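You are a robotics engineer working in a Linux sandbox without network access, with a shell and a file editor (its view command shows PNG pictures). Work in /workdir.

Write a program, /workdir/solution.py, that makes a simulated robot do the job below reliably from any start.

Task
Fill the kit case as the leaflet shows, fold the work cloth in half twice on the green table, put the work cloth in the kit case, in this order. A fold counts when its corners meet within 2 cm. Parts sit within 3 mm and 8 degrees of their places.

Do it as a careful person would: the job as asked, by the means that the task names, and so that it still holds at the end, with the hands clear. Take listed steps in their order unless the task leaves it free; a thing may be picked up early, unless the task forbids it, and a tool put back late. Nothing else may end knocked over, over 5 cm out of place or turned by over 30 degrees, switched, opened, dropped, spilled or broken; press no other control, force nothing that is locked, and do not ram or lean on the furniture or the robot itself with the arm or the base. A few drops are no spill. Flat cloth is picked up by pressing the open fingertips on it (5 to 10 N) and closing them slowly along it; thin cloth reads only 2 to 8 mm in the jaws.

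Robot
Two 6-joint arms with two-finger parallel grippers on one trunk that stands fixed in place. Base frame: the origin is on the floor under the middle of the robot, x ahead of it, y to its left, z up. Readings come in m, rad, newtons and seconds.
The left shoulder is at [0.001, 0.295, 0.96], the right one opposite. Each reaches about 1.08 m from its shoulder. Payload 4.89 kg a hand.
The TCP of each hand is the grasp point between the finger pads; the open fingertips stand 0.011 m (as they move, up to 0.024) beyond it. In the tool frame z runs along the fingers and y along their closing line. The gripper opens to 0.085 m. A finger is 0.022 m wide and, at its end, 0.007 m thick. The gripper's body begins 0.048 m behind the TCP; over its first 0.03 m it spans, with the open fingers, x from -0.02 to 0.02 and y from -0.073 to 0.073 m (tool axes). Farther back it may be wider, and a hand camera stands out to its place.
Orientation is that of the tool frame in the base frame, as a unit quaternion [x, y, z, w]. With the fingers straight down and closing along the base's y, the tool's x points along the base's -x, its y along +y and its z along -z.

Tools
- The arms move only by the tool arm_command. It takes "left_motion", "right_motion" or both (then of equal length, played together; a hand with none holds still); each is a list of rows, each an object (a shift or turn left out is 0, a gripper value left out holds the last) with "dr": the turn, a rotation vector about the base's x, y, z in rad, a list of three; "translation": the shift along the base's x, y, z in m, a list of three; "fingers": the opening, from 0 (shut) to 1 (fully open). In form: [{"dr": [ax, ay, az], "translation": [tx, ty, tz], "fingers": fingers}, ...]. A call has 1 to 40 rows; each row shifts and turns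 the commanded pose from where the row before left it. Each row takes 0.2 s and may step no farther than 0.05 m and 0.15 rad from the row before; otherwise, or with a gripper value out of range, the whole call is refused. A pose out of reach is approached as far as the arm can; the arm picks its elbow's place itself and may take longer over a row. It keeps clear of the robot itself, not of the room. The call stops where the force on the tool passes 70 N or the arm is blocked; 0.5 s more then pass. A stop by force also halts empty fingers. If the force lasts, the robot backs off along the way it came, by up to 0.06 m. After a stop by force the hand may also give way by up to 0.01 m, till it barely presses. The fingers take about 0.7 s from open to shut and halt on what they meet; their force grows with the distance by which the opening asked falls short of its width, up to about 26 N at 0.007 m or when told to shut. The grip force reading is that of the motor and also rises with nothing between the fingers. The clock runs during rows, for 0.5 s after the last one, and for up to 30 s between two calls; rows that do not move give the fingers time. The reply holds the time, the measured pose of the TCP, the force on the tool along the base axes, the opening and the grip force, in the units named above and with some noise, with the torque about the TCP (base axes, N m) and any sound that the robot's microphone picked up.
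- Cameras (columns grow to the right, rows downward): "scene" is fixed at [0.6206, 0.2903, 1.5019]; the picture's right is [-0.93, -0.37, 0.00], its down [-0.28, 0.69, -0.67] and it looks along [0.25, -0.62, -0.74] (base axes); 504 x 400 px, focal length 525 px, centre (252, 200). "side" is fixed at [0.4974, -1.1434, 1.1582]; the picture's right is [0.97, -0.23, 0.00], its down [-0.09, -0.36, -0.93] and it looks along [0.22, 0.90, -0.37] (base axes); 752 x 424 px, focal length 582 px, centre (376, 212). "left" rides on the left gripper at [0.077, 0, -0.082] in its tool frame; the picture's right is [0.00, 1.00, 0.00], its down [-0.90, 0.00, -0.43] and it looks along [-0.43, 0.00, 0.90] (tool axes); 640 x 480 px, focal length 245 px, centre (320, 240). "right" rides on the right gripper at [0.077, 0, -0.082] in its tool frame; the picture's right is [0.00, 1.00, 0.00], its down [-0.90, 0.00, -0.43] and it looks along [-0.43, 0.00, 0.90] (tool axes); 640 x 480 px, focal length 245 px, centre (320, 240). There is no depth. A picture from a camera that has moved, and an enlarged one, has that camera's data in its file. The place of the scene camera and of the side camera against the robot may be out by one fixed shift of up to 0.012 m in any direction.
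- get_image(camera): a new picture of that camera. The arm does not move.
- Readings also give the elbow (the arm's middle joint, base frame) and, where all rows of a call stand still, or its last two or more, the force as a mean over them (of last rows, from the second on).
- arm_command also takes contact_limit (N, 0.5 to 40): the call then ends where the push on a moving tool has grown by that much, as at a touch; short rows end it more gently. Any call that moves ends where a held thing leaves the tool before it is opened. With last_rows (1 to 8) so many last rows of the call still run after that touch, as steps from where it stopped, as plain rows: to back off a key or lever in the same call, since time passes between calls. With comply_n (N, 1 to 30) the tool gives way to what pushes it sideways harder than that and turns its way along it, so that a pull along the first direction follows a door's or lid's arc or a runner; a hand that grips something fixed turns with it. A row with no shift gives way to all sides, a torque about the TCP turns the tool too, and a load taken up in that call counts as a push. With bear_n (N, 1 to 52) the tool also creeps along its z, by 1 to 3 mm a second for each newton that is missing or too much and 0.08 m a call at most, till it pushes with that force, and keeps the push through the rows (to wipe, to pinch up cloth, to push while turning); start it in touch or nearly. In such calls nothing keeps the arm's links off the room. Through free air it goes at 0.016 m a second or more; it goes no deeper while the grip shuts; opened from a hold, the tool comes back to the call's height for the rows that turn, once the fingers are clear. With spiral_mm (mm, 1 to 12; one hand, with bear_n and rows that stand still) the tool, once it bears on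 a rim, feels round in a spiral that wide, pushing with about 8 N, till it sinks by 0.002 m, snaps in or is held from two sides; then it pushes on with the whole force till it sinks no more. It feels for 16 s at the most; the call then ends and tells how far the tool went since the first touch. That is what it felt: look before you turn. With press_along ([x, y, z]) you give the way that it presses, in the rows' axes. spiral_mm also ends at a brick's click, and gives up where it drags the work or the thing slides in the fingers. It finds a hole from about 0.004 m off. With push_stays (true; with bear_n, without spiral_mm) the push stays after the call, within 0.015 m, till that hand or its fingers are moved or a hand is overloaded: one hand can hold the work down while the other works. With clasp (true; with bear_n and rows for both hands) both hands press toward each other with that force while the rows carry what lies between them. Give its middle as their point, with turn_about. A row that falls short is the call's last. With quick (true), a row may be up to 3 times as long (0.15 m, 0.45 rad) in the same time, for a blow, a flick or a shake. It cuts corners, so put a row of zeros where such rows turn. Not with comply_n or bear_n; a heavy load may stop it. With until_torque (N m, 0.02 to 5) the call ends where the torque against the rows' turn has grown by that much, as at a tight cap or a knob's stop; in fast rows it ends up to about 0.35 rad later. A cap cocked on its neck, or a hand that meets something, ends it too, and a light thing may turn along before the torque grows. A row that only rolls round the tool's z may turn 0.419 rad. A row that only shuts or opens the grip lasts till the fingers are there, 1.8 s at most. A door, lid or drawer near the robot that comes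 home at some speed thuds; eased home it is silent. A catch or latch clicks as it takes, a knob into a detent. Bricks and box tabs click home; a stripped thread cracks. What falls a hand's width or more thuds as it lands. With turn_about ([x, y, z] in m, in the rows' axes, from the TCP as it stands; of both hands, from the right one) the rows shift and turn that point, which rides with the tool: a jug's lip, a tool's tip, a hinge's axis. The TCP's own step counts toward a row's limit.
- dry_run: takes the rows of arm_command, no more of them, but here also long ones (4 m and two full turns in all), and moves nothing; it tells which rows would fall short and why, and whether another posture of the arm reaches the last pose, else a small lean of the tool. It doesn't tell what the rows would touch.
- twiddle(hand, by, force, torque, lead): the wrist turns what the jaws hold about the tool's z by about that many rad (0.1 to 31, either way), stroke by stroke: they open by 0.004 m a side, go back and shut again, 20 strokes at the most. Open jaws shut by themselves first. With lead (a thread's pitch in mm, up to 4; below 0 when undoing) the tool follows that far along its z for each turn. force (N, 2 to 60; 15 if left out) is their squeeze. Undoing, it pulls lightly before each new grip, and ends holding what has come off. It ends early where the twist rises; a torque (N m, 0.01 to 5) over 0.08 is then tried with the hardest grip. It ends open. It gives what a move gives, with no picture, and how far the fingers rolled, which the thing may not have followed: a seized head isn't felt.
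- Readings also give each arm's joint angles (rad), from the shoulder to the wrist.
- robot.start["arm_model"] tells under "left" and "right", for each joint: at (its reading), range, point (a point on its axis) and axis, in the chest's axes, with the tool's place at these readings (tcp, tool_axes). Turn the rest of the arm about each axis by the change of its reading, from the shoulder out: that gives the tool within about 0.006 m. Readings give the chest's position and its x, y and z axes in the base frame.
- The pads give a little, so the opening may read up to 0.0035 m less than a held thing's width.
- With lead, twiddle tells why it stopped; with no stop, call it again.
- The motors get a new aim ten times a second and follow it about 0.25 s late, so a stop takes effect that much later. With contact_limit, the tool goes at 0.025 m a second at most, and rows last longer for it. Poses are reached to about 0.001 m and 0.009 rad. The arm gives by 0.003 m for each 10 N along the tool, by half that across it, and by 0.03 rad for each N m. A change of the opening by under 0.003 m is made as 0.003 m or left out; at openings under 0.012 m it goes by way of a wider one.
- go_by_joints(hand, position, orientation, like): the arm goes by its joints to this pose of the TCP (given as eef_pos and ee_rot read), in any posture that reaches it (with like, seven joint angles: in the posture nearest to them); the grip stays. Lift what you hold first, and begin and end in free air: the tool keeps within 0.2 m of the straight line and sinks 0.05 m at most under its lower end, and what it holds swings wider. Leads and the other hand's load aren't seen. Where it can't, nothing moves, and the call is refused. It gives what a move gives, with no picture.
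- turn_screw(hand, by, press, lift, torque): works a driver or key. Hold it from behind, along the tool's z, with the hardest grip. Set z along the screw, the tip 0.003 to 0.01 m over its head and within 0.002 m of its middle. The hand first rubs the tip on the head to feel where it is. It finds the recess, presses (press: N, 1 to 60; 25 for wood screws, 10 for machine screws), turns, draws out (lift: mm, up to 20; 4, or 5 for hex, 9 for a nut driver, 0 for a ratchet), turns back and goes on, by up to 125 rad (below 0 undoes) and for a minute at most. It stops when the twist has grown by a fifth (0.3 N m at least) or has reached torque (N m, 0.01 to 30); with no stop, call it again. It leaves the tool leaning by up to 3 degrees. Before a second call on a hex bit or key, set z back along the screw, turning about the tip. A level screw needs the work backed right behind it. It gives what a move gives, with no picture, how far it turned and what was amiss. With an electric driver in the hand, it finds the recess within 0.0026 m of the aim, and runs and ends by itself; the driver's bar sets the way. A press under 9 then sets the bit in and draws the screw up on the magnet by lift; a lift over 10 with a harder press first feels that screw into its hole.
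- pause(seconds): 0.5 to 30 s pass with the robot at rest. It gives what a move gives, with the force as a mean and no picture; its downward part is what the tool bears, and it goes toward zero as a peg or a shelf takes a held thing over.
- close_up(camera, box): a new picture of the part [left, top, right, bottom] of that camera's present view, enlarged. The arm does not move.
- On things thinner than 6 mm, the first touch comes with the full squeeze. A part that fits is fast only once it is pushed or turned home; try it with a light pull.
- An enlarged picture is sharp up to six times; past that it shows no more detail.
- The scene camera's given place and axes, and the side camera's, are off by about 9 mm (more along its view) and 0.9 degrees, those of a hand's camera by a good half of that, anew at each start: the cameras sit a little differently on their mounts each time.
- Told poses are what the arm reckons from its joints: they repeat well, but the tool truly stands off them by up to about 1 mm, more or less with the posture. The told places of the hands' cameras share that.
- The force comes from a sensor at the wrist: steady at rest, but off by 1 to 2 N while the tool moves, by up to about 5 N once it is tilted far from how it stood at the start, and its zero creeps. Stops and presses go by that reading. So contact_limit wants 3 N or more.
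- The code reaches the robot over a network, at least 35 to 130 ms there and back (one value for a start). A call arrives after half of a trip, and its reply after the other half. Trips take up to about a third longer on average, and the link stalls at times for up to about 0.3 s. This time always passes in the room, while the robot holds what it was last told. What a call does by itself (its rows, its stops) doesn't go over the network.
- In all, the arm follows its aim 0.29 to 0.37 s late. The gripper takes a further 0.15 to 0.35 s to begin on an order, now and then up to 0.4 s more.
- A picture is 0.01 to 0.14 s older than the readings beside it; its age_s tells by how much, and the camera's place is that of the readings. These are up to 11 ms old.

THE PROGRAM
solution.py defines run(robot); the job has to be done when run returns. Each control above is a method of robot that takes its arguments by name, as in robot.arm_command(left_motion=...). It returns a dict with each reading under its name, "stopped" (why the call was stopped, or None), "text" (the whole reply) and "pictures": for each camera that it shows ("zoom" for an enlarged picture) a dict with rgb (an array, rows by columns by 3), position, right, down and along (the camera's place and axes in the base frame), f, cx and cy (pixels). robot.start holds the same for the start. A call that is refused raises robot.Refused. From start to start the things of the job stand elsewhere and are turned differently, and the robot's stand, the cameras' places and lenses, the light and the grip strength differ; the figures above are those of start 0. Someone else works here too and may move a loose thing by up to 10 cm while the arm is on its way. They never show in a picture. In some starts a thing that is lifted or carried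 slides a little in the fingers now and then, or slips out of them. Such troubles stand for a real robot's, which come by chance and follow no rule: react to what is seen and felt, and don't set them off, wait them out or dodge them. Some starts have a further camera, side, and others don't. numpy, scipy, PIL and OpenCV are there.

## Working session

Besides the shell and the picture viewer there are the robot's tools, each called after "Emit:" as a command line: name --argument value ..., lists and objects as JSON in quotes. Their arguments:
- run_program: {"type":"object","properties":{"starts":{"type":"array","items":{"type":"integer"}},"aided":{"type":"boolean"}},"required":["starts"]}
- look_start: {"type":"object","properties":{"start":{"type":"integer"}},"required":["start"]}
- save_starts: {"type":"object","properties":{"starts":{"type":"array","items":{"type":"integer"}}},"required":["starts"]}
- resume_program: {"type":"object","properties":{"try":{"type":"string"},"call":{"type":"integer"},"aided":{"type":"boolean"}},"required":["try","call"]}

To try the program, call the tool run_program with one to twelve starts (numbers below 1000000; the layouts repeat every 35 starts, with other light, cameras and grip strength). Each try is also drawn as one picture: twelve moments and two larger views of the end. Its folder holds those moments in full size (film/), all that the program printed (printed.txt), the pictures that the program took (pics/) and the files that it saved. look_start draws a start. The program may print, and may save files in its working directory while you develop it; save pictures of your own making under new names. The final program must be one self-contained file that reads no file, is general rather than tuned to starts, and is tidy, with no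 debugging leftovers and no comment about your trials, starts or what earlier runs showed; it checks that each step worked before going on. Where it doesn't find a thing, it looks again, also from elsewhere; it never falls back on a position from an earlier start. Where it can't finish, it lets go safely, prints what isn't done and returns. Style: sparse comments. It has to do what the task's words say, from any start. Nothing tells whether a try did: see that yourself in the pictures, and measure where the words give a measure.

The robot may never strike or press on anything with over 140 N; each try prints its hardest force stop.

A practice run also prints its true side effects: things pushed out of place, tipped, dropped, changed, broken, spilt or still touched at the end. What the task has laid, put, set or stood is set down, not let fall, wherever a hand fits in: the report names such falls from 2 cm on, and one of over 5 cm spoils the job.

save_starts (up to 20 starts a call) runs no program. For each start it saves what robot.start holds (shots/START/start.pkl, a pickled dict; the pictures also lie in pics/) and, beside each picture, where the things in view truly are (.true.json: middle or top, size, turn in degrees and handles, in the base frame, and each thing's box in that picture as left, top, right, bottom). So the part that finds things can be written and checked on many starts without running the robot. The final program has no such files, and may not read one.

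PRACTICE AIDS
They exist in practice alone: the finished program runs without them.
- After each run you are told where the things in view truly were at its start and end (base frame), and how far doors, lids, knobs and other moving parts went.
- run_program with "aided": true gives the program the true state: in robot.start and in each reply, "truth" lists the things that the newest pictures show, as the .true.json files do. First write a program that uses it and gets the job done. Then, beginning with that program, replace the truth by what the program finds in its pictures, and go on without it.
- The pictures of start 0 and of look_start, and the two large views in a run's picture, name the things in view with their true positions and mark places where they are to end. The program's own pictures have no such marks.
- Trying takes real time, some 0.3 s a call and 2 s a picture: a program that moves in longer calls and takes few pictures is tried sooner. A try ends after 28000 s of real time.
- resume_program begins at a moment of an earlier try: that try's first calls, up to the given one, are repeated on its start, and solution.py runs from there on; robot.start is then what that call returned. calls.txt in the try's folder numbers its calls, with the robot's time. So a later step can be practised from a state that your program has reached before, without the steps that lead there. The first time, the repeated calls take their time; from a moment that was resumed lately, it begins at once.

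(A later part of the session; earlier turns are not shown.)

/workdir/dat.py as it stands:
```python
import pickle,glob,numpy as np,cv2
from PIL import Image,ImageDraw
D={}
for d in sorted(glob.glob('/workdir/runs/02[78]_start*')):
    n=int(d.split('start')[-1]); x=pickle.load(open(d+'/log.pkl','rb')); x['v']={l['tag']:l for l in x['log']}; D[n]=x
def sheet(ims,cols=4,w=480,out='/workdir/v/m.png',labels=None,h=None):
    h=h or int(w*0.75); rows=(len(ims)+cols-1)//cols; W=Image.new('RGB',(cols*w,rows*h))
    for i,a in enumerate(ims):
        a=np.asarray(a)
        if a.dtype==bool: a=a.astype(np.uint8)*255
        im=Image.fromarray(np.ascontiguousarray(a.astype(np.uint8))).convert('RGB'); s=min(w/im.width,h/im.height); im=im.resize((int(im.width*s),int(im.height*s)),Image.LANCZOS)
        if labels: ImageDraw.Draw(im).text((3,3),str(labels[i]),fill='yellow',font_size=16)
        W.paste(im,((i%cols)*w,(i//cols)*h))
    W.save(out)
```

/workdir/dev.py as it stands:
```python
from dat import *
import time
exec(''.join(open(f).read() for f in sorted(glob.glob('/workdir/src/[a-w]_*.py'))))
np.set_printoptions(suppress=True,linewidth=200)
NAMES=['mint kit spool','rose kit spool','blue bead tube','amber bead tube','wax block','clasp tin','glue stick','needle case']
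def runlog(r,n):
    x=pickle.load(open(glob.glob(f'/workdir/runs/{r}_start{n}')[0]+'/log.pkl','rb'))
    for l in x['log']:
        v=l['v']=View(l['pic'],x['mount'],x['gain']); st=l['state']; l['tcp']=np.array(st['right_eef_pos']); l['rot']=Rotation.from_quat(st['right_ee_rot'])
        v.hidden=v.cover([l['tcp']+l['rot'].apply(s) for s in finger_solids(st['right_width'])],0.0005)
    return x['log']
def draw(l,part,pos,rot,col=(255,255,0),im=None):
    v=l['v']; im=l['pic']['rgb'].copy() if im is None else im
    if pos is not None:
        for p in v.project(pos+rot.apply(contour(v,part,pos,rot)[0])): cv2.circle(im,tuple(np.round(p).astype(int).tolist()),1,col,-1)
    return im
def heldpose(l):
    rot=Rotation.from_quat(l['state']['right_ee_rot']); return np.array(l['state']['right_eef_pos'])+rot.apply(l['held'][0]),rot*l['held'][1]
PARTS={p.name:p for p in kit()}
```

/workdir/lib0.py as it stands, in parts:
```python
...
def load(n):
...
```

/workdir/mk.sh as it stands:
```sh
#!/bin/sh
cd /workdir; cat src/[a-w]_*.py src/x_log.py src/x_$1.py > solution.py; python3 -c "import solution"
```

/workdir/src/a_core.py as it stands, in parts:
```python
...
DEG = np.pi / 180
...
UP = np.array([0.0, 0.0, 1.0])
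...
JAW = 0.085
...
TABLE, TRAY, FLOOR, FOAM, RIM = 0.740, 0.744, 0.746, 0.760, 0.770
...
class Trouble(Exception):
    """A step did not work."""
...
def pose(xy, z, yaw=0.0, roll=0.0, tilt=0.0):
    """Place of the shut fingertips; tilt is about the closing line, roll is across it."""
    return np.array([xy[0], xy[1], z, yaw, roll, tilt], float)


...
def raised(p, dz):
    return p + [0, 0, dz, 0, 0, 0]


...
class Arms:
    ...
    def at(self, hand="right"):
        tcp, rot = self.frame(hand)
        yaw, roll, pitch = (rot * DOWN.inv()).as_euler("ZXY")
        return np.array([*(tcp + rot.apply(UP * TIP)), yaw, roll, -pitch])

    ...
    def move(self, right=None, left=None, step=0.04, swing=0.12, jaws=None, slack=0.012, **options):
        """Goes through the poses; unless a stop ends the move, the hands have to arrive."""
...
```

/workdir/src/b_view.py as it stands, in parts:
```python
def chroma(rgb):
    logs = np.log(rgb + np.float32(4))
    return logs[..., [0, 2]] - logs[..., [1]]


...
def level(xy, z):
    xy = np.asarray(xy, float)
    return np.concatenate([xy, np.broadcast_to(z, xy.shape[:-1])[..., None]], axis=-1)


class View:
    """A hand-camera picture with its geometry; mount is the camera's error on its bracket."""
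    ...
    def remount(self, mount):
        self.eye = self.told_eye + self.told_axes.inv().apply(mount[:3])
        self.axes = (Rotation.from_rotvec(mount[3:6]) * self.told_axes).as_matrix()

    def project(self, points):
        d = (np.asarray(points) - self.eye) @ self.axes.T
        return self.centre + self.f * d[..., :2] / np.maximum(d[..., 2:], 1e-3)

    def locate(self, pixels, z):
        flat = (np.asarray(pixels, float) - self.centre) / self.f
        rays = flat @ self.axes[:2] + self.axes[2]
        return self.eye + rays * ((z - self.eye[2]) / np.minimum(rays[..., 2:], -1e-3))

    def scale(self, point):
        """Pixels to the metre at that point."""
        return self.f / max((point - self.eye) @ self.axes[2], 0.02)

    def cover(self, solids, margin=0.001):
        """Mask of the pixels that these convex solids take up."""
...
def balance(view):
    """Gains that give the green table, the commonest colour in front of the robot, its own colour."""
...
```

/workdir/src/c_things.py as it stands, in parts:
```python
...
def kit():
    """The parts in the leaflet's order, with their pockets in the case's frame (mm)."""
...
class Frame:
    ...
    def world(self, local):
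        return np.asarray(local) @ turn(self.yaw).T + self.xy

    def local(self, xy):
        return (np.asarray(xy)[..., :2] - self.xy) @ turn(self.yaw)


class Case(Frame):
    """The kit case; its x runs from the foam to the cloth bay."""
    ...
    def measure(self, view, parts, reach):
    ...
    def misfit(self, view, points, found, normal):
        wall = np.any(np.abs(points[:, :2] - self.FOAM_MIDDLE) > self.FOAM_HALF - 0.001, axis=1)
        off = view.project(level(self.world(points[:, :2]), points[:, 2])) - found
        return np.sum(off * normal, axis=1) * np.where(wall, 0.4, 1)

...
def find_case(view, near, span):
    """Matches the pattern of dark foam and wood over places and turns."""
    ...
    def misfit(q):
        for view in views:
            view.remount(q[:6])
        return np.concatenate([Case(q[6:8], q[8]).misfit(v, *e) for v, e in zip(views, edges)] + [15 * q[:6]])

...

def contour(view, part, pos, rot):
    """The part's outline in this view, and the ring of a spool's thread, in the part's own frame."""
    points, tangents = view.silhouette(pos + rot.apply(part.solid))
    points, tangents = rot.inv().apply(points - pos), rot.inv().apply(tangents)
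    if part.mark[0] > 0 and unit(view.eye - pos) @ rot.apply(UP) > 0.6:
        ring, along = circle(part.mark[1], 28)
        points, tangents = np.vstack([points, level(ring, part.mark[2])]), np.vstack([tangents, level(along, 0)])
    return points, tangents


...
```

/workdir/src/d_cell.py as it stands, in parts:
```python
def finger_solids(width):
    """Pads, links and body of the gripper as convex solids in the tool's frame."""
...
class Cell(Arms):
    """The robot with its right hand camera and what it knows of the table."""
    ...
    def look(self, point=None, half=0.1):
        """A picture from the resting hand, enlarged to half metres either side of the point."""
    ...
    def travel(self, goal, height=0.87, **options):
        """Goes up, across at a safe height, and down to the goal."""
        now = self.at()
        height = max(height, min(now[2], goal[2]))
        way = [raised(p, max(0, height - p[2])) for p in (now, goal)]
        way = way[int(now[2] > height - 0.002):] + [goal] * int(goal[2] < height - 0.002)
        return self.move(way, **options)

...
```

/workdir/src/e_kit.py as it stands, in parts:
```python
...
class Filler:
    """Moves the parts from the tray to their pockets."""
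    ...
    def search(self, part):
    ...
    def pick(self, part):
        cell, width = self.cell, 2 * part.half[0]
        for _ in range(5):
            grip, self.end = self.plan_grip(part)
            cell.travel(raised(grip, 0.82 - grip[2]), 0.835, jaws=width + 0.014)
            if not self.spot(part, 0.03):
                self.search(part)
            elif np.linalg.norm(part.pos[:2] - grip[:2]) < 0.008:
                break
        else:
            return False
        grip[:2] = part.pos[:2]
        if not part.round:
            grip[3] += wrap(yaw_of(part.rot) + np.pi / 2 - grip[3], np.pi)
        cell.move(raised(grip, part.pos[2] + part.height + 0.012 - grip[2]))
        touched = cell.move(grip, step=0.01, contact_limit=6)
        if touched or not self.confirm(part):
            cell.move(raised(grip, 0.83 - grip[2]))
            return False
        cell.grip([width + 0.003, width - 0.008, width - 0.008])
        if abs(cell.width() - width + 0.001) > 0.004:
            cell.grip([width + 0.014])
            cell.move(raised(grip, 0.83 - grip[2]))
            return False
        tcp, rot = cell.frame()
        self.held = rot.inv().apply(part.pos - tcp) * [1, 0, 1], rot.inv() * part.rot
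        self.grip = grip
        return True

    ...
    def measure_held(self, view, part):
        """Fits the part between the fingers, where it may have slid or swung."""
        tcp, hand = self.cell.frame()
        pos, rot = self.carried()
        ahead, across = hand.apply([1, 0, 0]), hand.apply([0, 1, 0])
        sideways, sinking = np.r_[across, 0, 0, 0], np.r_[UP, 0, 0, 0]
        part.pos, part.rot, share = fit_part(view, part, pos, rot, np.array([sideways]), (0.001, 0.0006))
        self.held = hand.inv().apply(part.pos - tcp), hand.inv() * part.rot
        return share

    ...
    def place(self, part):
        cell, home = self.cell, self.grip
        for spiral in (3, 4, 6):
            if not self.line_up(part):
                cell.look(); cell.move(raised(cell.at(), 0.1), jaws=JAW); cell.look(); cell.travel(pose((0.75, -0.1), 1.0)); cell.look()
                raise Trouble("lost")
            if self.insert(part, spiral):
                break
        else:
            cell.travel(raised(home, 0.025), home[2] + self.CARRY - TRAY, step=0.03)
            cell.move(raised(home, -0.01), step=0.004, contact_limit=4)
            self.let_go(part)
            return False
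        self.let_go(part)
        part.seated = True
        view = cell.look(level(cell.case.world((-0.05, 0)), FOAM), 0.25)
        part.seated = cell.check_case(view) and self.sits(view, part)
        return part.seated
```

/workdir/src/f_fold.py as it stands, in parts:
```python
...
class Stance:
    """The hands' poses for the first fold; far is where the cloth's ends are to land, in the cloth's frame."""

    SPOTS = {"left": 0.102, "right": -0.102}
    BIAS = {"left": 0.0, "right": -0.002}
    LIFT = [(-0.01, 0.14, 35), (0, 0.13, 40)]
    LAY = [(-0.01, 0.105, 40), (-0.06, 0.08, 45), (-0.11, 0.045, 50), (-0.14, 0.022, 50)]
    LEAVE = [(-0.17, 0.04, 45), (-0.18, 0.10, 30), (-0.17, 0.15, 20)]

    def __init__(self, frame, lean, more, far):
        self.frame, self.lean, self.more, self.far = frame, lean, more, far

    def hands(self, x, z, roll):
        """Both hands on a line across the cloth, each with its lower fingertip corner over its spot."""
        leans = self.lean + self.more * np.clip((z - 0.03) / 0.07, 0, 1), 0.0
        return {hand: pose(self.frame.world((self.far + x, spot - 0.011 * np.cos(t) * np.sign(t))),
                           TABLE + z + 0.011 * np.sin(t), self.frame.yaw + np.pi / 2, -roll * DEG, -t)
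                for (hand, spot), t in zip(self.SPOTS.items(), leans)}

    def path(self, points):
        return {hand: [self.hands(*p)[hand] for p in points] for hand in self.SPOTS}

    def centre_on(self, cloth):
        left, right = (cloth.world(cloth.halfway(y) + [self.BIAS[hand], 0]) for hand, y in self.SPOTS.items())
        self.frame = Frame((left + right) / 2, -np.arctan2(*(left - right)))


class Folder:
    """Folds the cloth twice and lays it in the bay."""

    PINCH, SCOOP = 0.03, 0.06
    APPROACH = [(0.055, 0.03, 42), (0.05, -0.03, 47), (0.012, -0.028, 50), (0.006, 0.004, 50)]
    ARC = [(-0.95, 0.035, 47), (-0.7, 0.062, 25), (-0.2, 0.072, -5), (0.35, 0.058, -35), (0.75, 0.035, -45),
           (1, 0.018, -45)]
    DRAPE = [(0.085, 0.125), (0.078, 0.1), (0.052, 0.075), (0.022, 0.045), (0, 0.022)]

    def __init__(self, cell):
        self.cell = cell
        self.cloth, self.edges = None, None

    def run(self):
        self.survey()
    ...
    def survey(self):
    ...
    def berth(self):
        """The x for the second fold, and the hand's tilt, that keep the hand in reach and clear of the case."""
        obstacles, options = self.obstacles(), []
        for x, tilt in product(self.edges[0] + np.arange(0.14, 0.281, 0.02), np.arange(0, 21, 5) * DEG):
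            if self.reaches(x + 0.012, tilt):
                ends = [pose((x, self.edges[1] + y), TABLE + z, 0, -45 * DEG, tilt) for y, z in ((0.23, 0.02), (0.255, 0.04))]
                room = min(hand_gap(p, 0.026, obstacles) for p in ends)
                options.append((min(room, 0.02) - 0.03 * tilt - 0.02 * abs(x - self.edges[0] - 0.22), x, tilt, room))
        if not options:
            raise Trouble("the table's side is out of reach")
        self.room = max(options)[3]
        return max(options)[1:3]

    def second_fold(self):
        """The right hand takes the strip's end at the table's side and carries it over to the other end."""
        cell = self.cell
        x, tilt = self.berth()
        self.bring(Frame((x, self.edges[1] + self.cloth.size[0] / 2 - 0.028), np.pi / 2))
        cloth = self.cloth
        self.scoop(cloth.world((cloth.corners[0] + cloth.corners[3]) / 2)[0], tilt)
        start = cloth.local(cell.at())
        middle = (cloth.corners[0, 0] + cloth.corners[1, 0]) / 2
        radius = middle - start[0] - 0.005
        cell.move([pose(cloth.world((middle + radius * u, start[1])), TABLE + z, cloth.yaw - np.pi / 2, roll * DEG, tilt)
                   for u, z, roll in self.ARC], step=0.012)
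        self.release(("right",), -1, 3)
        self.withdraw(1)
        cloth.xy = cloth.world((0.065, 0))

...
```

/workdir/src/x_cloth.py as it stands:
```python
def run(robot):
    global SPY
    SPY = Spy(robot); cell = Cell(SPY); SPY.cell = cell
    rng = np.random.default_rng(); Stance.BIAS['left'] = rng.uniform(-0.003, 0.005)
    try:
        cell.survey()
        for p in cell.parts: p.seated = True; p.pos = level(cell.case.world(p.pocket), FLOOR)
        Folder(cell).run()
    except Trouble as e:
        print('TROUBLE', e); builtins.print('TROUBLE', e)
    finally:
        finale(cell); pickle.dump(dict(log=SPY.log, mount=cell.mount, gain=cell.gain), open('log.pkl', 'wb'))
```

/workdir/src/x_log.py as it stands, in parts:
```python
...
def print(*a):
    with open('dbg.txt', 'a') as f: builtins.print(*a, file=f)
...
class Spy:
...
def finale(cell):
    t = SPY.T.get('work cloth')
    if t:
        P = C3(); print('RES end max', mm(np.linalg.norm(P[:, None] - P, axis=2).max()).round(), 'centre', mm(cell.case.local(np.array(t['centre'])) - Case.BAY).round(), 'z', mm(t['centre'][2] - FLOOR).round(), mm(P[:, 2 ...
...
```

```bash
cd /workdir; cat > t24.py <<'EOF'
from dev import *
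import sys
G=pickle.load(open('cal.pkl','rb'))
def build(g,extra=np.zeros(6)):
    gain=balance(View(g[0]['pic'],np.zeros(6))); views=[]
    for l in g[2:]:
        pic=dict(l['pic']); A=Rotation.from_matrix([pic['right'],pic['down'],pic['along']])
        pic['position']=np.array(pic['position'])-A.inv().apply(extra[:3]); pic['right'],pic['down'],pic['along']=(Rotation.from_rotvec(-extra[3:])*A).as_matrix()
        v=View(pic,np.zeros(6),gain); st=l['state']; tcp=np.array(st['right_eef_pos']); rot=Rotation.from_quat(st['right_ee_rot'])
        v.hidden=v.cover([tcp+rot.apply(s) for s in finger_solids(st['right_width'])],0.0005); views.append(v)
    first=find_case(View(g[1]['pic'],-extra*0,gain),(0.8,g[1]['state']['right_eef_pos'][1]),0.3)
    return views,first
def floors(view, case, parts):
    ratios = chroma(cv2.GaussianBlur(view.rgb, (0, 0), 1.5))
    patches, count = ndimage.label(ratios[..., 0] - ratios[..., 1] > 0.25)
    k = np.arange(1, count + 1)
    pixels = np.array(ndimage.center_of_mass(patches > 0, patches, k)).reshape(-1, 2)[:, ::-1]
    sizes = np.sqrt(np.bincount(patches.ravel())[k]) / view.scale(level(case.world(Case.FOAM_MIDDLE), FOAM))
    pixels = pixels[(sizes > 0.005) & (sizes < 0.05)]
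    pockets = level([part.pocket for part in parts], (FOAM + FLOOR) / 2)
    gaps, nearest = cKDTree(pockets[:, :2]).query(case.local(view.locate(pixels, pockets[0, 2])))
    return pockets[nearest[gaps < 0.016]], pixels[gaps < 0.016]
def fit_mount2(views, case, parts):
    cases = [find_case(view, case.xy, 0.04) for view in views]
    if not all(cases): return None,'nocase'
    spots = [floors(view, c, parts) for view, c in zip(views, cases)]
    def placed(q):
        for view in views: view.remount(q[:6])
        return Case(q[6:8], q[8])
    def coarse(q):
        c = placed(q)
        return np.concatenate([(v.project(level(c.world(p[:, :2]), p[:, 2])) - u).ravel() for v, (p, u) in zip(views, spots)] + [100 * q[:6]])
    def fine(q):
        c = placed(q)
        return np.concatenate([c.misfit(v, *e) for v, e in zip(views, edges)] + [15 * q[:6]])
    q = least_squares(coarse, np.r_[np.zeros(6), case.xy, case.yaw], loss='soft_l1', f_scale=2, x_scale=1e-3).x; q0=q
    for reach in (0.002, 0.0012, 0.0008):
        c=placed(q); edges = [c.measure(view, parts, reach) for view in views]
        q = least_squares(fine, q, loss="cauchy", f_scale=400 * reach, x_scale=1e-3).x
    errors = np.abs(fine(q))
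    return q,f"spots {[len(p) for p,u in spots]} jump {((q-q0)[:3]*1e3).round(1)} med {np.median(errors):.2f} n {len(errors)}"
if __name__=='__main__':
    rng=np.random.default_rng(0); done=set()
    for d,k,g,t,m in G:
        n=int(d.split('start')[1])
        if n in done and n not in (3,7,14) and not (n==8 and d[:3]=='040') and not (n==2 and d[:3]=='045'): continue
        if n==3 and d[:3] not in('035','041'): continue
        done.add(n)
        views,case=build(g); q,info=fit_mount2(views,case,kit())
        print(d,k,q is not None and ((q[:3]*1e3).round(1),(q[3:6]/DEG).round(2),((q[6:8]-t['centre'][:2])*1e3).round(1)),info)
EOF
python3 t24.py | sed 's/array//g'
```

```text
030_start0 1 (([-2.1, -1.8, -5.1]), ([-0.52, -0.15, -0.1 ]), ([0.3, 1.2])) spots [8, 8, 8, 8, 4] jump [-0.4 -0.1 -1.3] med 0.32 n 1963
032_start1 1 (([-1.2, -0.6, -8. ]), ([ 0.28, -0.22,  0.27]), ([0.3, 1. ])) spots [8, 8, 8, 8, 7] jump [-0.6 -0.8 -1.4] med 0.32 n 2233
032_start14 1 (([ 4.5, -2. ,  2.9]), ([ 0.07,  0.5 , -0.47]), ([-2.7, -0.2])) spots [8, 8, 8, 8, 8] jump [ 0.5 -0.2 -2. ] med 0.44 n 2126
032_start18 1 (([ 1.9, -1.2,  8.2]), ([-0.15,  0.14,  0.07]), ([1.1, 0.5])) spots [7, 8, 8, 8, 8] jump [ 0.8  0.3 -2.4] med 0.24 n 1979
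032_start2 1 (([ 4.3, -0.1,  0.6]), ([-0.6 , -0.21,  0.21]), ([ 0.8, -0.1])) spots [8, 8, 8, 8, 8] jump [ 0.1 -0.4 -1.4] med 0.40 n 2173
032_start33 1 (([-3.3, -4.5, -5.6]), ([ 0.67,  0.26, -0.05]), ([0.5, 1.3])) spots [8, 8, 8, 8, 7] jump [-0.2 -0.5 -1.2] med 0.33 n 2186
032_start5 1 (([-1.4,  0.1,  2. ]), ([-0.06, -0.24, -0.22]), ([-0.1,  1.5])) spots [8, 8, 8, 8, 8] jump [-0.1 -0.4 -1.3] med 0.24 n 2146
035_start10 1 (([ -6. ,  -6.9, -11.2]), ([-0.17, -0.75,  0.27]), ([-1.1, -0.1])) spots [8, 8, 8, 8, 8] jump [-0.4 -0.9 -2.7] med 0.36 n 2226
035_start11 1 (([ 3.5, -1.2,  0.3]), ([ 0.15,  0.25, -0.2 ]), ([ 0.2, -1.1])) spots [8, 8, 8, 8, 8] jump [ 0.2 -0.3 -1.8] med 0.20 n 2176
035_start12 1 (([-3.1, -2. , -1.6]), ([ 0.2 , -0.32, -0.06]), ([0.2, 1. ])) spots [8, 8, 8, 8, 8] jump [-0.5 -0.7 -1.6] med 0.37 n 2173
035_start3 1 (([ 1.9, -4.9, 14.4]), ([-0.94, -0.12, -0.2 ]), ([1.2, 0. ])) spots [3, 8, 8, 2, 2] jump [-1.4 -0.1 -0.8] med 0.32 n 2066
035_start3 2 (([ 2.2, -4.7, 14.5]), ([-0.93, -0.01, -0.25]), ([ 1.2, -0.2])) spots [3, 8, 8, 4, 1] jump [-0.9  0.4 -0.7] med 0.25 n 2040
035_start4 1 (([-4.5, -9.3,  8.7]), ([ 0.17, -0.05, -0.43]), ([ 1.3, -0.4])) spots [8, 8, 8, 6, 3] jump [-0.5 -0.6 -1.2] med 0.35 n 2116
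035_start7 1 (([ 4.7, -4.9, 13.6]), ([-0.58, -0.46,  0.23]), ([ 1.8, -0.7])) spots [3, 8, 8, 4, 3] jump [-0.3 -0.8 -1.8] med 0.35 n 2038
035_start7 2 (([ 4.4, -4.9, 13.7]), ([-0.59, -0.57,  0.26]), ([ 1.6, -0.6])) spots [5, 8, 8, 4, 4] jump [ 0.6 -0.1 -1.1] med 0.33 n 2035
035_start8 1 (([ 3.2, -0.9,  6.2]), ([-0.01,  1.  ,  0.06]), ([ 1.6, -0.2])) spots [8, 8, 8, 8, 8] jump [-0.1 -0.2 -1. ] med 0.34 n 2136
035_start9 1 (([-0.3,  0.1,  3.5]), ([0.17, 0.52, 0.46]), ([0.4, 1.2])) spots [8, 8, 8, 8, 8] jump [-0.2 -0.5 -1.1] med 0.29 n 2200
040_start8 1 (([ 3.3, -0.8,  6. ]), ([ 0.01,  1.03, -0.  ]), ([ 1.7, -0.2])) spots [8, 8, 8, 8, 8] jump [-0.  -0.1 -0.9] med 0.43 n 2156
040_start8 2 (([ 3. , -1.1,  6.2]), ([ 0.08,  0.98, -0.18]), ([ 1.7, -0.4])) spots [8, 8, 8, 8, 8] jump [ 0.2 -0.4 -1.2] med 0.42 n 2142
040_start8 3 (([ 2.6, -1.2,  6. ]), ([0.09, 0.82, 0.19]), ([1.5, 0.1])) spots [8, 8, 8, 8, 7] jump [ 0.1 -0.3 -1.2] med 0.40 n 2126
041_start3 1 (([ 1.9, -4.5, 14.3]), ([-0.99, -0.08, -0.26]), ([ 1.3, -0.1])) spots [3, 8, 8, 2, 2] jump [-1.2 -0.1 -0.8] med 0.31 n 2065
041_start3 2 (([ 1.7, -4.9, 14.4]), ([-0.91, -0.13, -0.16]), ([ 1.2, -0. ])) spots [3, 8, 8, 4, 1] jump [-1.  -0.4 -0.8] med 0.29 n 2051
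045_start14 1 (([ 5.4, -2.1,  2.9]), ([ 0.09,  0.74, -0.61]), ([-2.7, -0.4])) spots [8, 8, 8, 8, 8] jump [ 0.7 -0.  -2. ] med 0.38 n 2118
045_start19 1 (([ 3.3, -1.3, 10.7]), ([-0.44, -0.17,  0.04]), ([-0.5, -1.7])) spots [8, 8, 8, 7, 7] jump [ 0.4 -0.4 -0.9] med 0.25 n 2110
045_start2 1 (([3.6, 0.3, 0.2]), ([-0.09,  0.95, -0.44]), ([ 78.3, -10.4])) spots [0, 0, 0, 0, 0] jump [3.6 0.3 0.2] med 0.84 n 755
045_start2 2 (([4.5, 0.4, 0.6]), ([-0.73, -0.12,  0.19]), ([ 0.8, -0.2])) spots [8, 8, 8, 8, 8] jump [ 0.2 -0.2 -1.1] med 0.35 n 2187
045_start34 1 (([-3.2, -0.3, -4.8]), ([ 0.06, -0.34, -0.2 ]), ([-0.5, -1.2])) spots [8, 8, 8, 8, 8] jump [-0.3 -0.6 -1.5] med 0.32 n 2209
046_start14 1 (([ 5.4, -2.2,  3.1]), ([ 0.1 ,  0.74, -0.71]), ([-2.7, -0.6])) spots [8, 8, 8, 8, 8] jump [ 0.4 -0.  -1.9] med 0.41 n 2122
046_start14 2 (([ 5. , -2.4,  2.9]), ([ 0.14,  0.62, -0.49]), ([-2.7, -0.3])) spots [8, 8, 8, 8, 8] jump [ 0.6 -0.2 -1.9] med 0.39 n 2113
052_start14 1 (([ 5.3, -2. ,  3.1]), ([ 0.06,  0.74, -0.57]), ([-2.7, -0.4])) spots [8, 8, 8, 8, 8] jump [ 0.7 -0.  -1.9] med 0.41 n 2118
052_start14 2 (([ 4.6, -1.9,  3. ]), ([ 0.02,  0.48, -0.28]), ([-2.8, -0. ])) spots [8, 8, 8, 8, 8] jump [ 0.6 -0.1 -1.9] med 0.38 n 2112
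052_start16 1 (([-4. ,  1.8,  1.5]), ([0.19, 0.01, 0.08]), ([-0.4, -0.6])) spots [8, 8, 8, 8, 7] jump [ 0.  -0.1 -2.6] med 0.34 n 2160
052_start29 1 (([ 3.1, -1. , -7. ]), ([-0.08, -0.19, -0.19]), ([1.9, 0.9])) spots [8, 8, 8, 9, 8] jump [-0.3 -0.4 -1.3] med 0.27 n 2229
052_start7 1 (([ 4.4, -5.1, 13.7]), ([-0.56, -0.57,  0.19]), ([ 1.5, -0.7])) spots [3, 7, 8, 4, 3] jump [ 0.1 -1.4 -1.5] med 0.32 n 2047
052_start7 2 (([ 4.9, -5.3, 13.9]), ([-0.47, -0.42,  0.11]), ([ 1.6, -0.8])) spots [5, 8, 8, 4, 3] jump [ 0.4 -0.4 -1.2] med 0.31 n 2028
052_start7 3 (([ 4.1, -5.1, 13.7]), ([-0.56, -0.67,  0.41]), ([ 1.6, -0.5])) spots [4, 8, 8, 4, 3] jump [ 0.4 -0.4 -2.5] med 0.34 n 2063
052_start7 4 (([ 4.2, -5.2, 13.7]), ([-0.51, -0.63,  0.28]), ([ 1.6, -0.5])) spots [4, 8, 8, 4, 3] jump [-0.  -1.  -1.7] med 0.32 n 2050
```

```bash
cd /workdir; python3 - <<'EOF'
s=open('src/c_things.py').read()
a=s.index('def fit_mount'); b=s.index('def contour(')
s=s[:a]+'''def pocket_floors(view, case, parts):
    """Pairs the patches of wood that show through the foam with the nearest pockets."""
    ratios = chroma(cv2.GaussianBlur(view.rgb, (0, 0), 1.5))
    _, _, stats, pixels = cv2.connectedComponentsWithStats(np.uint8(ratios[..., 0] - ratios[..., 1] > 0.25))
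    sizes = np.sqrt(stats[:, cv2.CC_STAT_AREA]) / view.scale(level(case.world(Case.FOAM_MIDDLE), FOAM))
    pixels = pixels[(sizes > 0.005) & (sizes < 0.05)]
    pockets = level([part.pocket for part in parts], (FOAM + FLOOR) / 2)
    gaps, nearest = cKDTree(pockets[:, :2]).query(case.local(view.locate(pixels, pockets[0, 2])))
    return pockets[nearest[gaps < 0.016]], pixels[gaps < 0.016]


def fit_mount(views, case, parts):
    """Finds the camera's error on its bracket from views of the empty pockets, and with it the case."""
    def placed(q):
        for view in views:
            view.remount(q[:6])
        return Case(q[6:8], q[8])

    def by_floors(q):
        case = placed(q)
        return np.concatenate([(view.project(level(case.world(points[:, :2]), points[:, 2])) - pixels).ravel()
                               for view, (points, pixels) in zip(views, floors)] + [100 * q[:6]])

    def by_edges(q):
        case = placed(q)
        return np.concatenate([case.misfit(view, *found) for view, found in zip(views, edges)] + [15 * q[:6]])

    q = np.r_[np.zeros(6), case.xy, case.yaw]
    cases = [find_case(view, case.xy, 0.04) or case for view in views]
    for _ in range(3):
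        floors = [pocket_floors(view, c, parts) for view, c in zip(views, cases)]
        q = least_squares(by_floors, q, loss="cauchy", f_scale=4, x_scale=1e-3).x
        cases = [placed(q)] * len(views)
    for reach in (0.002, 0.0012, 0.0008):
        case = placed(q)
        edges = [case.measure(view, parts, reach) for view in views]
        q = least_squares(by_edges, q, loss="cauchy", f_scale=400 * reach, x_scale=1e-3).x
    case = placed(q)
    agreeing = [np.sum(np.abs(case.misfit(view, *found)) < 1) for view, found in zip(views, edges)]
    return (q[:6], case) if min(agreeing) > 150 else None


'''+s[b:]
open('src/c_things.py','w').write(s)
s=open('t24.py').read()
s=s[:s.index('def floors')]+'''
src=open('src/c_things.py').read(); src=src[src.index('def fit_mount'):src.index('def contour(')].replace("return (q[:6], case) if min(agreeing) > 150 else None","return q, agreeing"); exec(src)
rng=np.random.default_rng(0); done=set()
for d,k,g,t,m in G:
    n=int(d.split('start')[1])
    if n in done and not (n==2 and d[:3]=='045'): continue
    done.add(n)
    views,case=build(g); t0=time.time(); q,info=fit_mount(views,case,kit()); t0=time.time()-t0; out=[]
    for target in ([8,-8,24],[-9,9,-24],[0,0,30]):
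        extra=np.r_[np.array(target)/1e3-q[:3],rng.normal(0,0.6*DEG,3)]
        views,case=build(g,extra); case.xy=case.xy+rng.normal(0,0.01,2); q2,i2=fit_mount(views,case,kit()); out.append((round(np.abs(q2[:3]-extra[:3]-q[:3]).max()*1e3,1).item(),int(min(i2))))
    print(d,k,(q[:3]*1e3).round(1),np.array(info),out,round(t0,1))
'''
open('t24.py','w').write(s)
EOF
python3 t24.py
```

```text
030_start0 1 [-2.1 -1.8 -5.1] [419 427 392 404 194] [(0.1, 190), (0.4, 198), (0.1, 192)] 1.1
032_start1 1 [-1.2 -0.6 -8. ] [408 457 415 405 428] [(0.2, 281), (0.3, 413), (0.3, 327)] 1.0
032_start14 1 [ 4.5 -2.   2.9] [345 430 357 382 394] [(0.2, 277), (0.2, 353), (0.6, 313)] 1.0
032_start18 1 [ 2.  -1.2  8.2] [346 392 398 377 370] [(0.6, 286), (0.3, 370), (0.1, 326)] 0.9
032_start2 1 [ 4.3 -0.1  0.6] [331 423 391 407 408] [(0.2, 248), (0.5, 344), (0.2, 284)] 1.0
032_start33 1 [-3.3 -4.5 -5.6] [398 452 424 377 426] [(0.3, 274), (0.2, 380), (0.2, 323)] 1.0
032_start5 1 [-1.4  0.1  2. ] [395 442 401 387 405] [(0.4, 273), (0.3, 399), (0.3, 323)] 1.0
035_start10 1 [ -6.   -6.9 -11.2] [362 436 425 416 412] [(0.3, 291), (0.1, 374), (0.4, 342)] 1.1
035_start11 1 [ 3.5 -1.2  0.3] [381 435 406 411 415] [(0.2, 308), (0.3, 391), (0.3, 332)] 1.1
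035_start12 1 [-3.1 -2.  -1.6] [364 432 395 382 408] [(0.5, 296), (0.1, 373), (0.6, 314)] 1.1
035_start3 1 [ 1.9 -4.9 14.4] [348 422 391 378 373] [(0.0, 309), (0.4, 367), (0.2, 343)] 0.9
035_start4 1 [-4.5 -9.3  8.7] [376 429 397 381 389] [(0.1, 332), (0.2, 391), (0.5, 354)] 1.0
035_start7 1 [ 4.7 -4.9 13.6] [347 427 384 377 381] [(0.2, 310), (0.0, 375), (0.6, 341)] 1.1
035_start8 1 [ 3.2 -0.9  6.2] [381 433 393 368 399] [(0.5, 294), (0.3, 373), (0.1, 322)] 1.1
035_start9 1 [-0.3  0.1  3.5] [389 461 403 386 408] [(0.5, 292), (0.2, 393), (0.6, 332)] 1.1
045_start19 1 [ 3.3 -1.3 10.7] [352 444 412 377 428] [(0.4, 298), (0.3, 370), (0.6, 326)] 0.9
045_start2 1 [-1.2 -2.9 -5.1] [ 65  92  86 106  99] [(15.4, 27), (5.8, 225), (19.2, 54)] 1.2
045_start2 2 [4.5 0.4 0.6] [375 436 408 413 432] [(0.3, 288), (0.2, 376), (0.3, 326)] 1.1
045_start34 1 [-3.2 -0.3 -4.8] [395 451 425 388 424] [(0.8, 295), (0.1, 395), (0.2, 326)] 1.0
052_start16 1 [-4.   1.8  1.5] [392 456 390 371 418] [(0.3, 274), (0.4, 378), (0.2, 317)] 1.1
052_start29 1 [ 3.1 -1.  -7. ] [391 456 423 415 408] [(0.3, 285), (0.1, 402), (0.1, 328)] 1.0
```

```bash
cd /workdir; python3 - <<'EOF'
s=open('src/e_kit.py').read()
s=s.replace('''                cell.look(); cell.move(raised(cell.at(), 0.1), jaws=JAW); cell.look(); cell.travel(pose((0.75, -0.1), 1.0)); cell.look()
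                raise Trouble("lost")
''','''                self.search(part)
                return False
''')
s=s.replace('''        ahead, across = hand.apply([1, 0, 0]), hand.apply([0, 1, 0])
        sideways, sinking = np.r_[across, 0, 0, 0], np.r_[UP, 0, 0, 0]
''','''        sideways = np.r_[hand.apply([0, 1, 0]), 0, 0, 0]
''')
open('src/e_kit.py','w').write(s)
s=open('src/f_fold.py').read()
s=s.replace('"left": 0.0, "right": -0.002','"left": 0.0025, "right": -0.002')
s=s.replace('''(0.35, 0.058, -35), (0.75, 0.035, -45),
           (1, 0.018, -45)]''','''(0.35, 0.058, -32), (0.75, 0.035, -40),
           (1, 0.018, -40)]''').replace("0, -45 * DEG, tilt) for y, z","0, -40 * DEG, tilt) for y, z").replace("start[0] - 0.005","start[0] - 0.004")
open('src/f_fold.py','w').write(s)
s=open('src/x_cloth.py').read()
s=s.replace("    rng = np.random.default_rng(); Stance.BIAS['left'] = rng.uniform(-0.003, 0.005)\n","")
open('src/x_cloth.py','w').write(s)
open('src/x_full.py','w').write('''def run(robot):
    global SPY
    SPY = Spy(robot); cell = Cell(SPY); SPY.filler = Filler(cell); SPY.cell = cell
    try:
        cell.survey(); SPY.filler.run(); Folder(cell).run()
    except Trouble as e:
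        print('TROUBLE', e); builtins.print('TROUBLE', e)
    finally:
        finale(cell); pickle.dump(dict(log=SPY.log, mount=cell.mount, gain=cell.gain), open('log.pkl', 'wb'))
''')
EOF
cat an.py; ./mk.sh full; df -h /workdir | tail -1; du -sh runs
```

```text
import sys,glob,re
import numpy as np
def nums(s): return [float(x) for x in re.findall(r'-?\d+\.?\d*',s)]
for d in sorted(glob.glob(f'runs/{sys.argv[1]}_start*'),key=lambda d:int(d.split('start')[-1])):
    t=open(d+'/dbg.txt').read(); blocks=re.split(r'\n(?=\w)',t); ok=0; spir=0; print('==',d)
    for b in blocks[1:]:
        L=b.split('\n'); keep=[]
        for l in L[1:]:
            n=nums(l); w=l.split()[0] if l.split() else ''
            if 'False' in l or (w=='held' and (max(map(abs,n[1:4]))>2.5 or n[4]>1)) or (w=='seat' and (abs(n[2])>2 or n[-1]>6)) or ('stop' in l and 'touch' not in l) or (w=='case' and max(map(abs,n[:2]))>6) or (w in('spot','confirm') and max(map(abs,n[-4:-1] if w=='spot' else n[:3]))>3) or (w=='sits' and (n[3]<0.5 or max(map(abs,n[:2]))>2)) or (w=='spot' and n[0]>0.03): keep.append(re.sub(r' +',' ',l.strip()).replace('. ',' ').replace('[ ','[')[:130])
            spir+='went since' in l
        if keep or not L[0].endswith(']'): print(' ',L[0],'|',' | '.join(keep))
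        else: ok+=1
    print('  plain:',ok,'spirals',spir)
/dev/vda        252G  5.3G   76G   7% /
3.3G	runs
```

Emit:
run_program --starts '[7,20,30,6]' --aided true

```text
start 7: the program ran to its end; ended at 434 s after 281 calls; force stops 0; side effects: none; picture: runs/053_start7/film.png
truly, at the start (base frame, m): kit case middle [0.765, -0.241, 0.755], turned -90.0 degrees; amber bead tube middle [0.801, -0.083, 0.772], turned -90.0 degrees; rose kit spool middle [0.737, -0.083, 0.766], turned -90.0 degrees; mint kit spool middle [0.801, -0.017, 0.766], turned -90.0 degrees; blue bead tube middle [0.737, -0.017, 0.772], turned -90.0 degrees; clasp tin middle [0.665, -0.082, 0.759], turned -90.0 degrees; needle case middle [0.859, -0.083, 0.77], turned -90.0 degrees; glue stick middle [0.859, -0.017, 0.775], turned -90.0 degrees; wax block middle [0.665, -0.015, 0.76], turned 0.0 degrees; work cloth middle [0.761, -0.551, 0.741], its own corners [[0.627, -0.415, 0.741], [0.624, -0.675, 0.741], [0.887, -0.682, 0.741], [0.89, -0.421, 0.741]], 100% lying open; green table top [0.9, -0.095, 0.74], turned -90.0 degrees; kit case top [0.829, -0.241, 0.746], turned -90.0 degrees; goods tray middle [0.755, -0.05, 0.746], turned -90.0 degrees; teal t-shirt middle [0.757, 0.267, 0.762], its own corners (two of the hem, then the upper outer ends) [[0.706, 0.26, 0.745], [0.725, 0.268, 0.742], [0.795, 0.209, 0.741], [0.673, 0.345, 0.741]], the middle of its top edge [0.805, 0.311, 0.742], 23% lying open
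truly, at the end (base frame, m): kit case middle [0.767, -0.241, 0.755], turned -90.0 degrees; amber bead tube middle [0.705, -0.17, 0.774], turned -89.0 degrees; rose kit spool middle [0.705, -0.216, 0.768], turned -89.0 degrees; mint kit spool middle [0.706, -0.268, 0.768], turned -89.0 degrees; blue bead tube middle [0.707, -0.314, 0.774], turned -89.0 degrees; clasp tin middle [0.644, -0.175, 0.761], turned -88.0 degrees; needle case middle [0.645, -0.225, 0.772], turned -89.0 degrees; glue stick middle [0.645, -0.261, 0.777], turned -89.0 degrees; wax block middle [0.646, -0.31, 0.762], turned -90.0 degrees; work cloth middle [0.834, -0.241, 0.751], its own corners [[0.766, -0.299, 0.747], [0.77, -0.301, 0.752], [0.77, -0.301, 0.751], [0.774, -0.302, 0.749]], 26% lying open; green table top [0.9, -0.095, 0.74], turned -90.0 degrees; kit case top [0.831, -0.241, 0.746], turned -90.0 degrees; kit leaflet middle [1.081, -0.292, 0.873], turned -96.0 degrees; goods tray middle [0.755, -0.05, 0.746], turned -90.0 degrees; teal t-shirt middle [0.757, 0.267, 0.762], its own corners (two of the hem, then the upper outer ends) [[0.706, 0.26, 0.745], [0.725, 0.268, 0.742], [0.795, 0.209, 0.741], [0.673, 0.345, 0.741]], the middle of its top edge [0.805, 0.311, 0.742], 23% lying open

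start 20: the program ran to its end; ended at 432 s after 283 calls; force stops 0; side effects: none; picture: runs/053_start20/film.png
truly, at the start (base frame, m): kit case middle [0.749, -0.262, 0.755], turned -91.0 degrees; amber bead tube middle [0.817, -0.105, 0.772], turned -89.0 degrees; rose kit spool middle [0.753, -0.106, 0.766], turned -89.0 degrees; mint kit spool middle [0.815, -0.039, 0.766], turned -89.0 degrees; blue bead tube middle [0.751, -0.04, 0.772], turned -89.0 degrees; clasp tin middle [0.681, -0.107, 0.759], turned -89.0 degrees; needle case middle [0.875, -0.103, 0.77], turned -89.0 degrees; glue stick middle [0.873, -0.037, 0.775], turned -89.0 degrees; wax block middle [0.679, -0.04, 0.76], turned 1.0 degrees; work cloth middle [0.766, -0.553, 0.741], its own corners [[0.642, -0.407, 0.741], [0.621, -0.667, 0.741], [0.883, -0.692, 0.741], [0.904, -0.433, 0.741]], 100% lying open; green table top [0.9, -0.095, 0.74], turned -90.0 degrees; kit case top [0.813, -0.263, 0.746], turned -91.0 degrees; goods tray middle [0.77, -0.073, 0.746], turned -89.0 degrees; teal t-shirt middle [0.757, 0.267, 0.762], its own corners (two of the hem, then the upper outer ends) [[0.706, 0.26, 0.745], [0.725, 0.269, 0.742], [0.795, 0.21, 0.741], [0.673, 0.345, 0.741]], the middle of its top edge [0.805, 0.311, 0.742], 23% lying open
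truly, at the end (base frame, m): kit case middle [0.706, -0.27, 0.755], turned -90.0 degrees; amber bead tube middle [0.644, -0.197, 0.774], turned -90.0 degrees; rose kit spool middle [0.644, -0.243, 0.768], turned -89.0 degrees; mint kit spool middle [0.645, -0.296, 0.768], turned -90.0 degrees; blue bead tube middle [0.644, -0.341, 0.774], turned -90.0 degrees; clasp tin middle [0.584, -0.201, 0.761], turned -89.0 degrees; needle case middle [0.584, -0.251, 0.772], turned -90.0 degrees; glue stick middle [0.584, -0.288, 0.777], turned -89.0 degrees; wax block middle [0.583, -0.337, 0.762], turned -90.0 degrees; work cloth middle [0.77, -0.269, 0.751], its own corners [[0.705, -0.331, 0.747], [0.705, -0.326, 0.753], [0.706, -0.329, 0.751], [0.712, -0.332, 0.749]], 27% lying open; green table top [0.9, -0.095, 0.74], turned -90.0 degrees; kit case top [0.77, -0.27, 0.746], turned -90.0 degrees; goods tray middle [0.77, -0.073, 0.746], turned -89.0 degrees; kit leaflet middle [1.063, -0.199, 0.873], turned -98.0 degrees; teal t-shirt middle [0.757, 0.267, 0.762], its own corners (two of the hem, then the upper outer ends) [[0.706, 0.26, 0.745], [0.725, 0.269, 0.742], [0.795, 0.21, 0.741], [0.673, 0.345, 0.741]], the middle of its top edge [0.805, 0.311, 0.742], 23% lying open

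start 30: the program ran to its end; ended at 510 s after 304 calls; force stops 0; side effects: none; picture: runs/053_start30/film.png
truly, at the start (base frame, m): kit case middle [0.777, -0.261, 0.755], turned -92.0 degrees; amber bead tube middle [0.833, -0.086, 0.772], turned -90.0 degrees; rose kit spool middle [0.769, -0.086, 0.766], turned -90.0 degrees; mint kit spool middle [0.834, -0.02, 0.766], turned -90.0 degrees; blue bead tube middle [0.77, -0.02, 0.772], turned -90.0 degrees; clasp tin middle [0.697, -0.085, 0.759], turned -90.0 degrees; needle case middle [0.891, -0.086, 0.77], turned -90.0 degrees; glue stick middle [0.892, -0.02, 0.775], turned -90.0 degrees; wax block middle [0.698, -0.018, 0.76], turned 0.0 degrees; work cloth middle [0.813, -0.521, 0.741], its own corners [[0.694, -0.372, 0.741], [0.664, -0.63, 0.741], [0.925, -0.664, 0.741], [0.955, -0.406, 0.741]], 100% lying open; green table top [0.9, -0.095, 0.74], turned -90.0 degrees; kit case top [0.841, -0.263, 0.746], turned -92.0 degrees; calculator middle [0.45, -0.83, 0.81], turned 174.0 degrees
truly, at the end (base frame, m): kit case middle [0.785, -0.259, 0.755], turned -93.0 degrees; amber bead tube middle [0.728, -0.183, 0.774], turned -96.0 degrees; rose kit spool middle [0.725, -0.23, 0.768], turned -93.0 degrees; mint kit spool middle [0.722, -0.281, 0.768], turned -93.0 degrees; blue bead tube middle [0.719, -0.327, 0.774], turned -94.0 degrees; clasp tin middle [0.667, -0.184, 0.761], turned -94.0 degrees; needle case middle [0.663, -0.234, 0.772], turned -93.0 degrees; glue stick middle [0.661, -0.27, 0.777], turned -94.0 degrees; wax block middle [0.659, -0.318, 0.762], turned -93.0 degrees; work cloth middle [0.851, -0.265, 0.755], its own corners [[0.791, -0.328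, 0.747], [0.787, -0.321, 0.76], [0.789, -0.325, 0.758], [0.795, -0.329, 0.758]], 26% lying open; green table top [0.9, -0.095, 0.74], turned -90.0 degrees; kit case top [0.849, -0.263, 0.746], turned -93.0 degrees; kit leaflet middle [1.068, -0.232, 0.873], turned -91.0 degrees; goods tray middle [0.788, -0.053, 0.746], turned -90.0 degrees; teal t-shirt middle [0.757, 0.267, 0.762], its own corners (two of the hem, then the upper outer ends) [[0.706, 0.26, 0.745], [0.725, 0.268, 0.742], [0.795, 0.209, 0.741], [0.673, 0.345, 0.741]], the middle of its top edge [0.805, 0.311, 0.742], 23% lying open

start 6: the program ran to its end; ended at 439 s after 279 calls; force stops 0; side effects: none; picture: runs/053_start6/film.png
truly, at the start (base frame, m): kit case middle [0.791, -0.212, 0.755], turned -98.0 degrees; amber bead tube middle [0.816, -0.031, 0.772], turned -91.0 degrees; rose kit spool middle [0.752, -0.03, 0.766], turned -91.0 degrees; mint kit spool middle [0.817, 0.035, 0.766], turned -91.0 degrees; blue bead tube middle [0.753, 0.036, 0.772], turned -91.0 degrees; clasp tin middle [0.68, -0.027, 0.759], turned -91.0 degrees; needle case middle [0.874, -0.032, 0.77], turned -91.0 degrees; glue stick middle [0.875, 0.034, 0.775], turned -91.0 degrees; wax block middle [0.681, 0.04, 0.76], turned -1.0 degrees; work cloth middle [0.766, -0.481, 0.741], its own corners [[0.633, -0.345, 0.741], [0.629, -0.605, 0.741], [0.892, -0.613, 0.741], [0.896, -0.352, 0.741]], 100% lying open; green table top [0.9, -0.045, 0.74], turned -90.0 degrees; kit case top [0.854, -0.221, 0.746], turned -98.0 degrees; goods tray middle [0.77, 0.003, 0.746], turned -91.0 degrees; teal t-shirt middle [0.757, 0.317, 0.762], its own corners (two of the hem, then the upper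 outer ends) [[0.706, 0.31, 0.745], [0.725, 0.319, 0.742], [0.795, 0.26, 0.741], [0.673, 0.395, 0.741]], the middle of its top edge [0.805, 0.361, 0.742], 23% lying open; calculator middle [0.45, -0.78, 0.81], turned 174.0 degrees
truly, at the end (base frame, m): kit case middle [0.79, -0.206, 0.755], turned -98.0 degrees; amber bead tube middle [0.738, -0.126, 0.774], turned -99.0 degrees; rose kit spool middle [0.732, -0.172, 0.768], turned -98.0 degrees; mint kit spool middle [0.725, -0.223, 0.768], turned -97.0 degrees; blue bead tube middle [0.719, -0.269, 0.774], turned -98.0 degrees; clasp tin middle [0.678, -0.122, 0.761], turned -97.0 degrees; needle case middle [0.671, -0.173, 0.772], turned -98.0 degrees; glue stick middle [0.666, -0.207, 0.777], turned -99.0 degrees; wax block middle [0.659, -0.256, 0.762], turned 82.0 degrees; work cloth middle [0.855, -0.215, 0.751], its own corners [[0.782, -0.269, 0.747], [0.783, -0.263, 0.752], [0.785, -0.266, 0.751], [0.791, -0.271, 0.749]], 27% lying open; green table top [0.9, -0.045, 0.74], turned -90.0 degrees; kit case top [0.853, -0.215, 0.746], turned -98.0 degrees; kit leaflet middle [1.105, -0.17, 0.873], turned -91.0 degrees; goods tray middle [0.77, 0.003, 0.746], turned -91.0 degrees; teal t-shirt middle [0.757, 0.317, 0.762], its own corners (two of the hem, then the upper outer ends) [[0.706, 0.31, 0.745], [0.725, 0.319, 0.742], [0.795, 0.26, 0.741], [0.673, 0.395, 0.741]], the middle of its top edge [0.805, 0.361, 0.742], 23% lying open
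```

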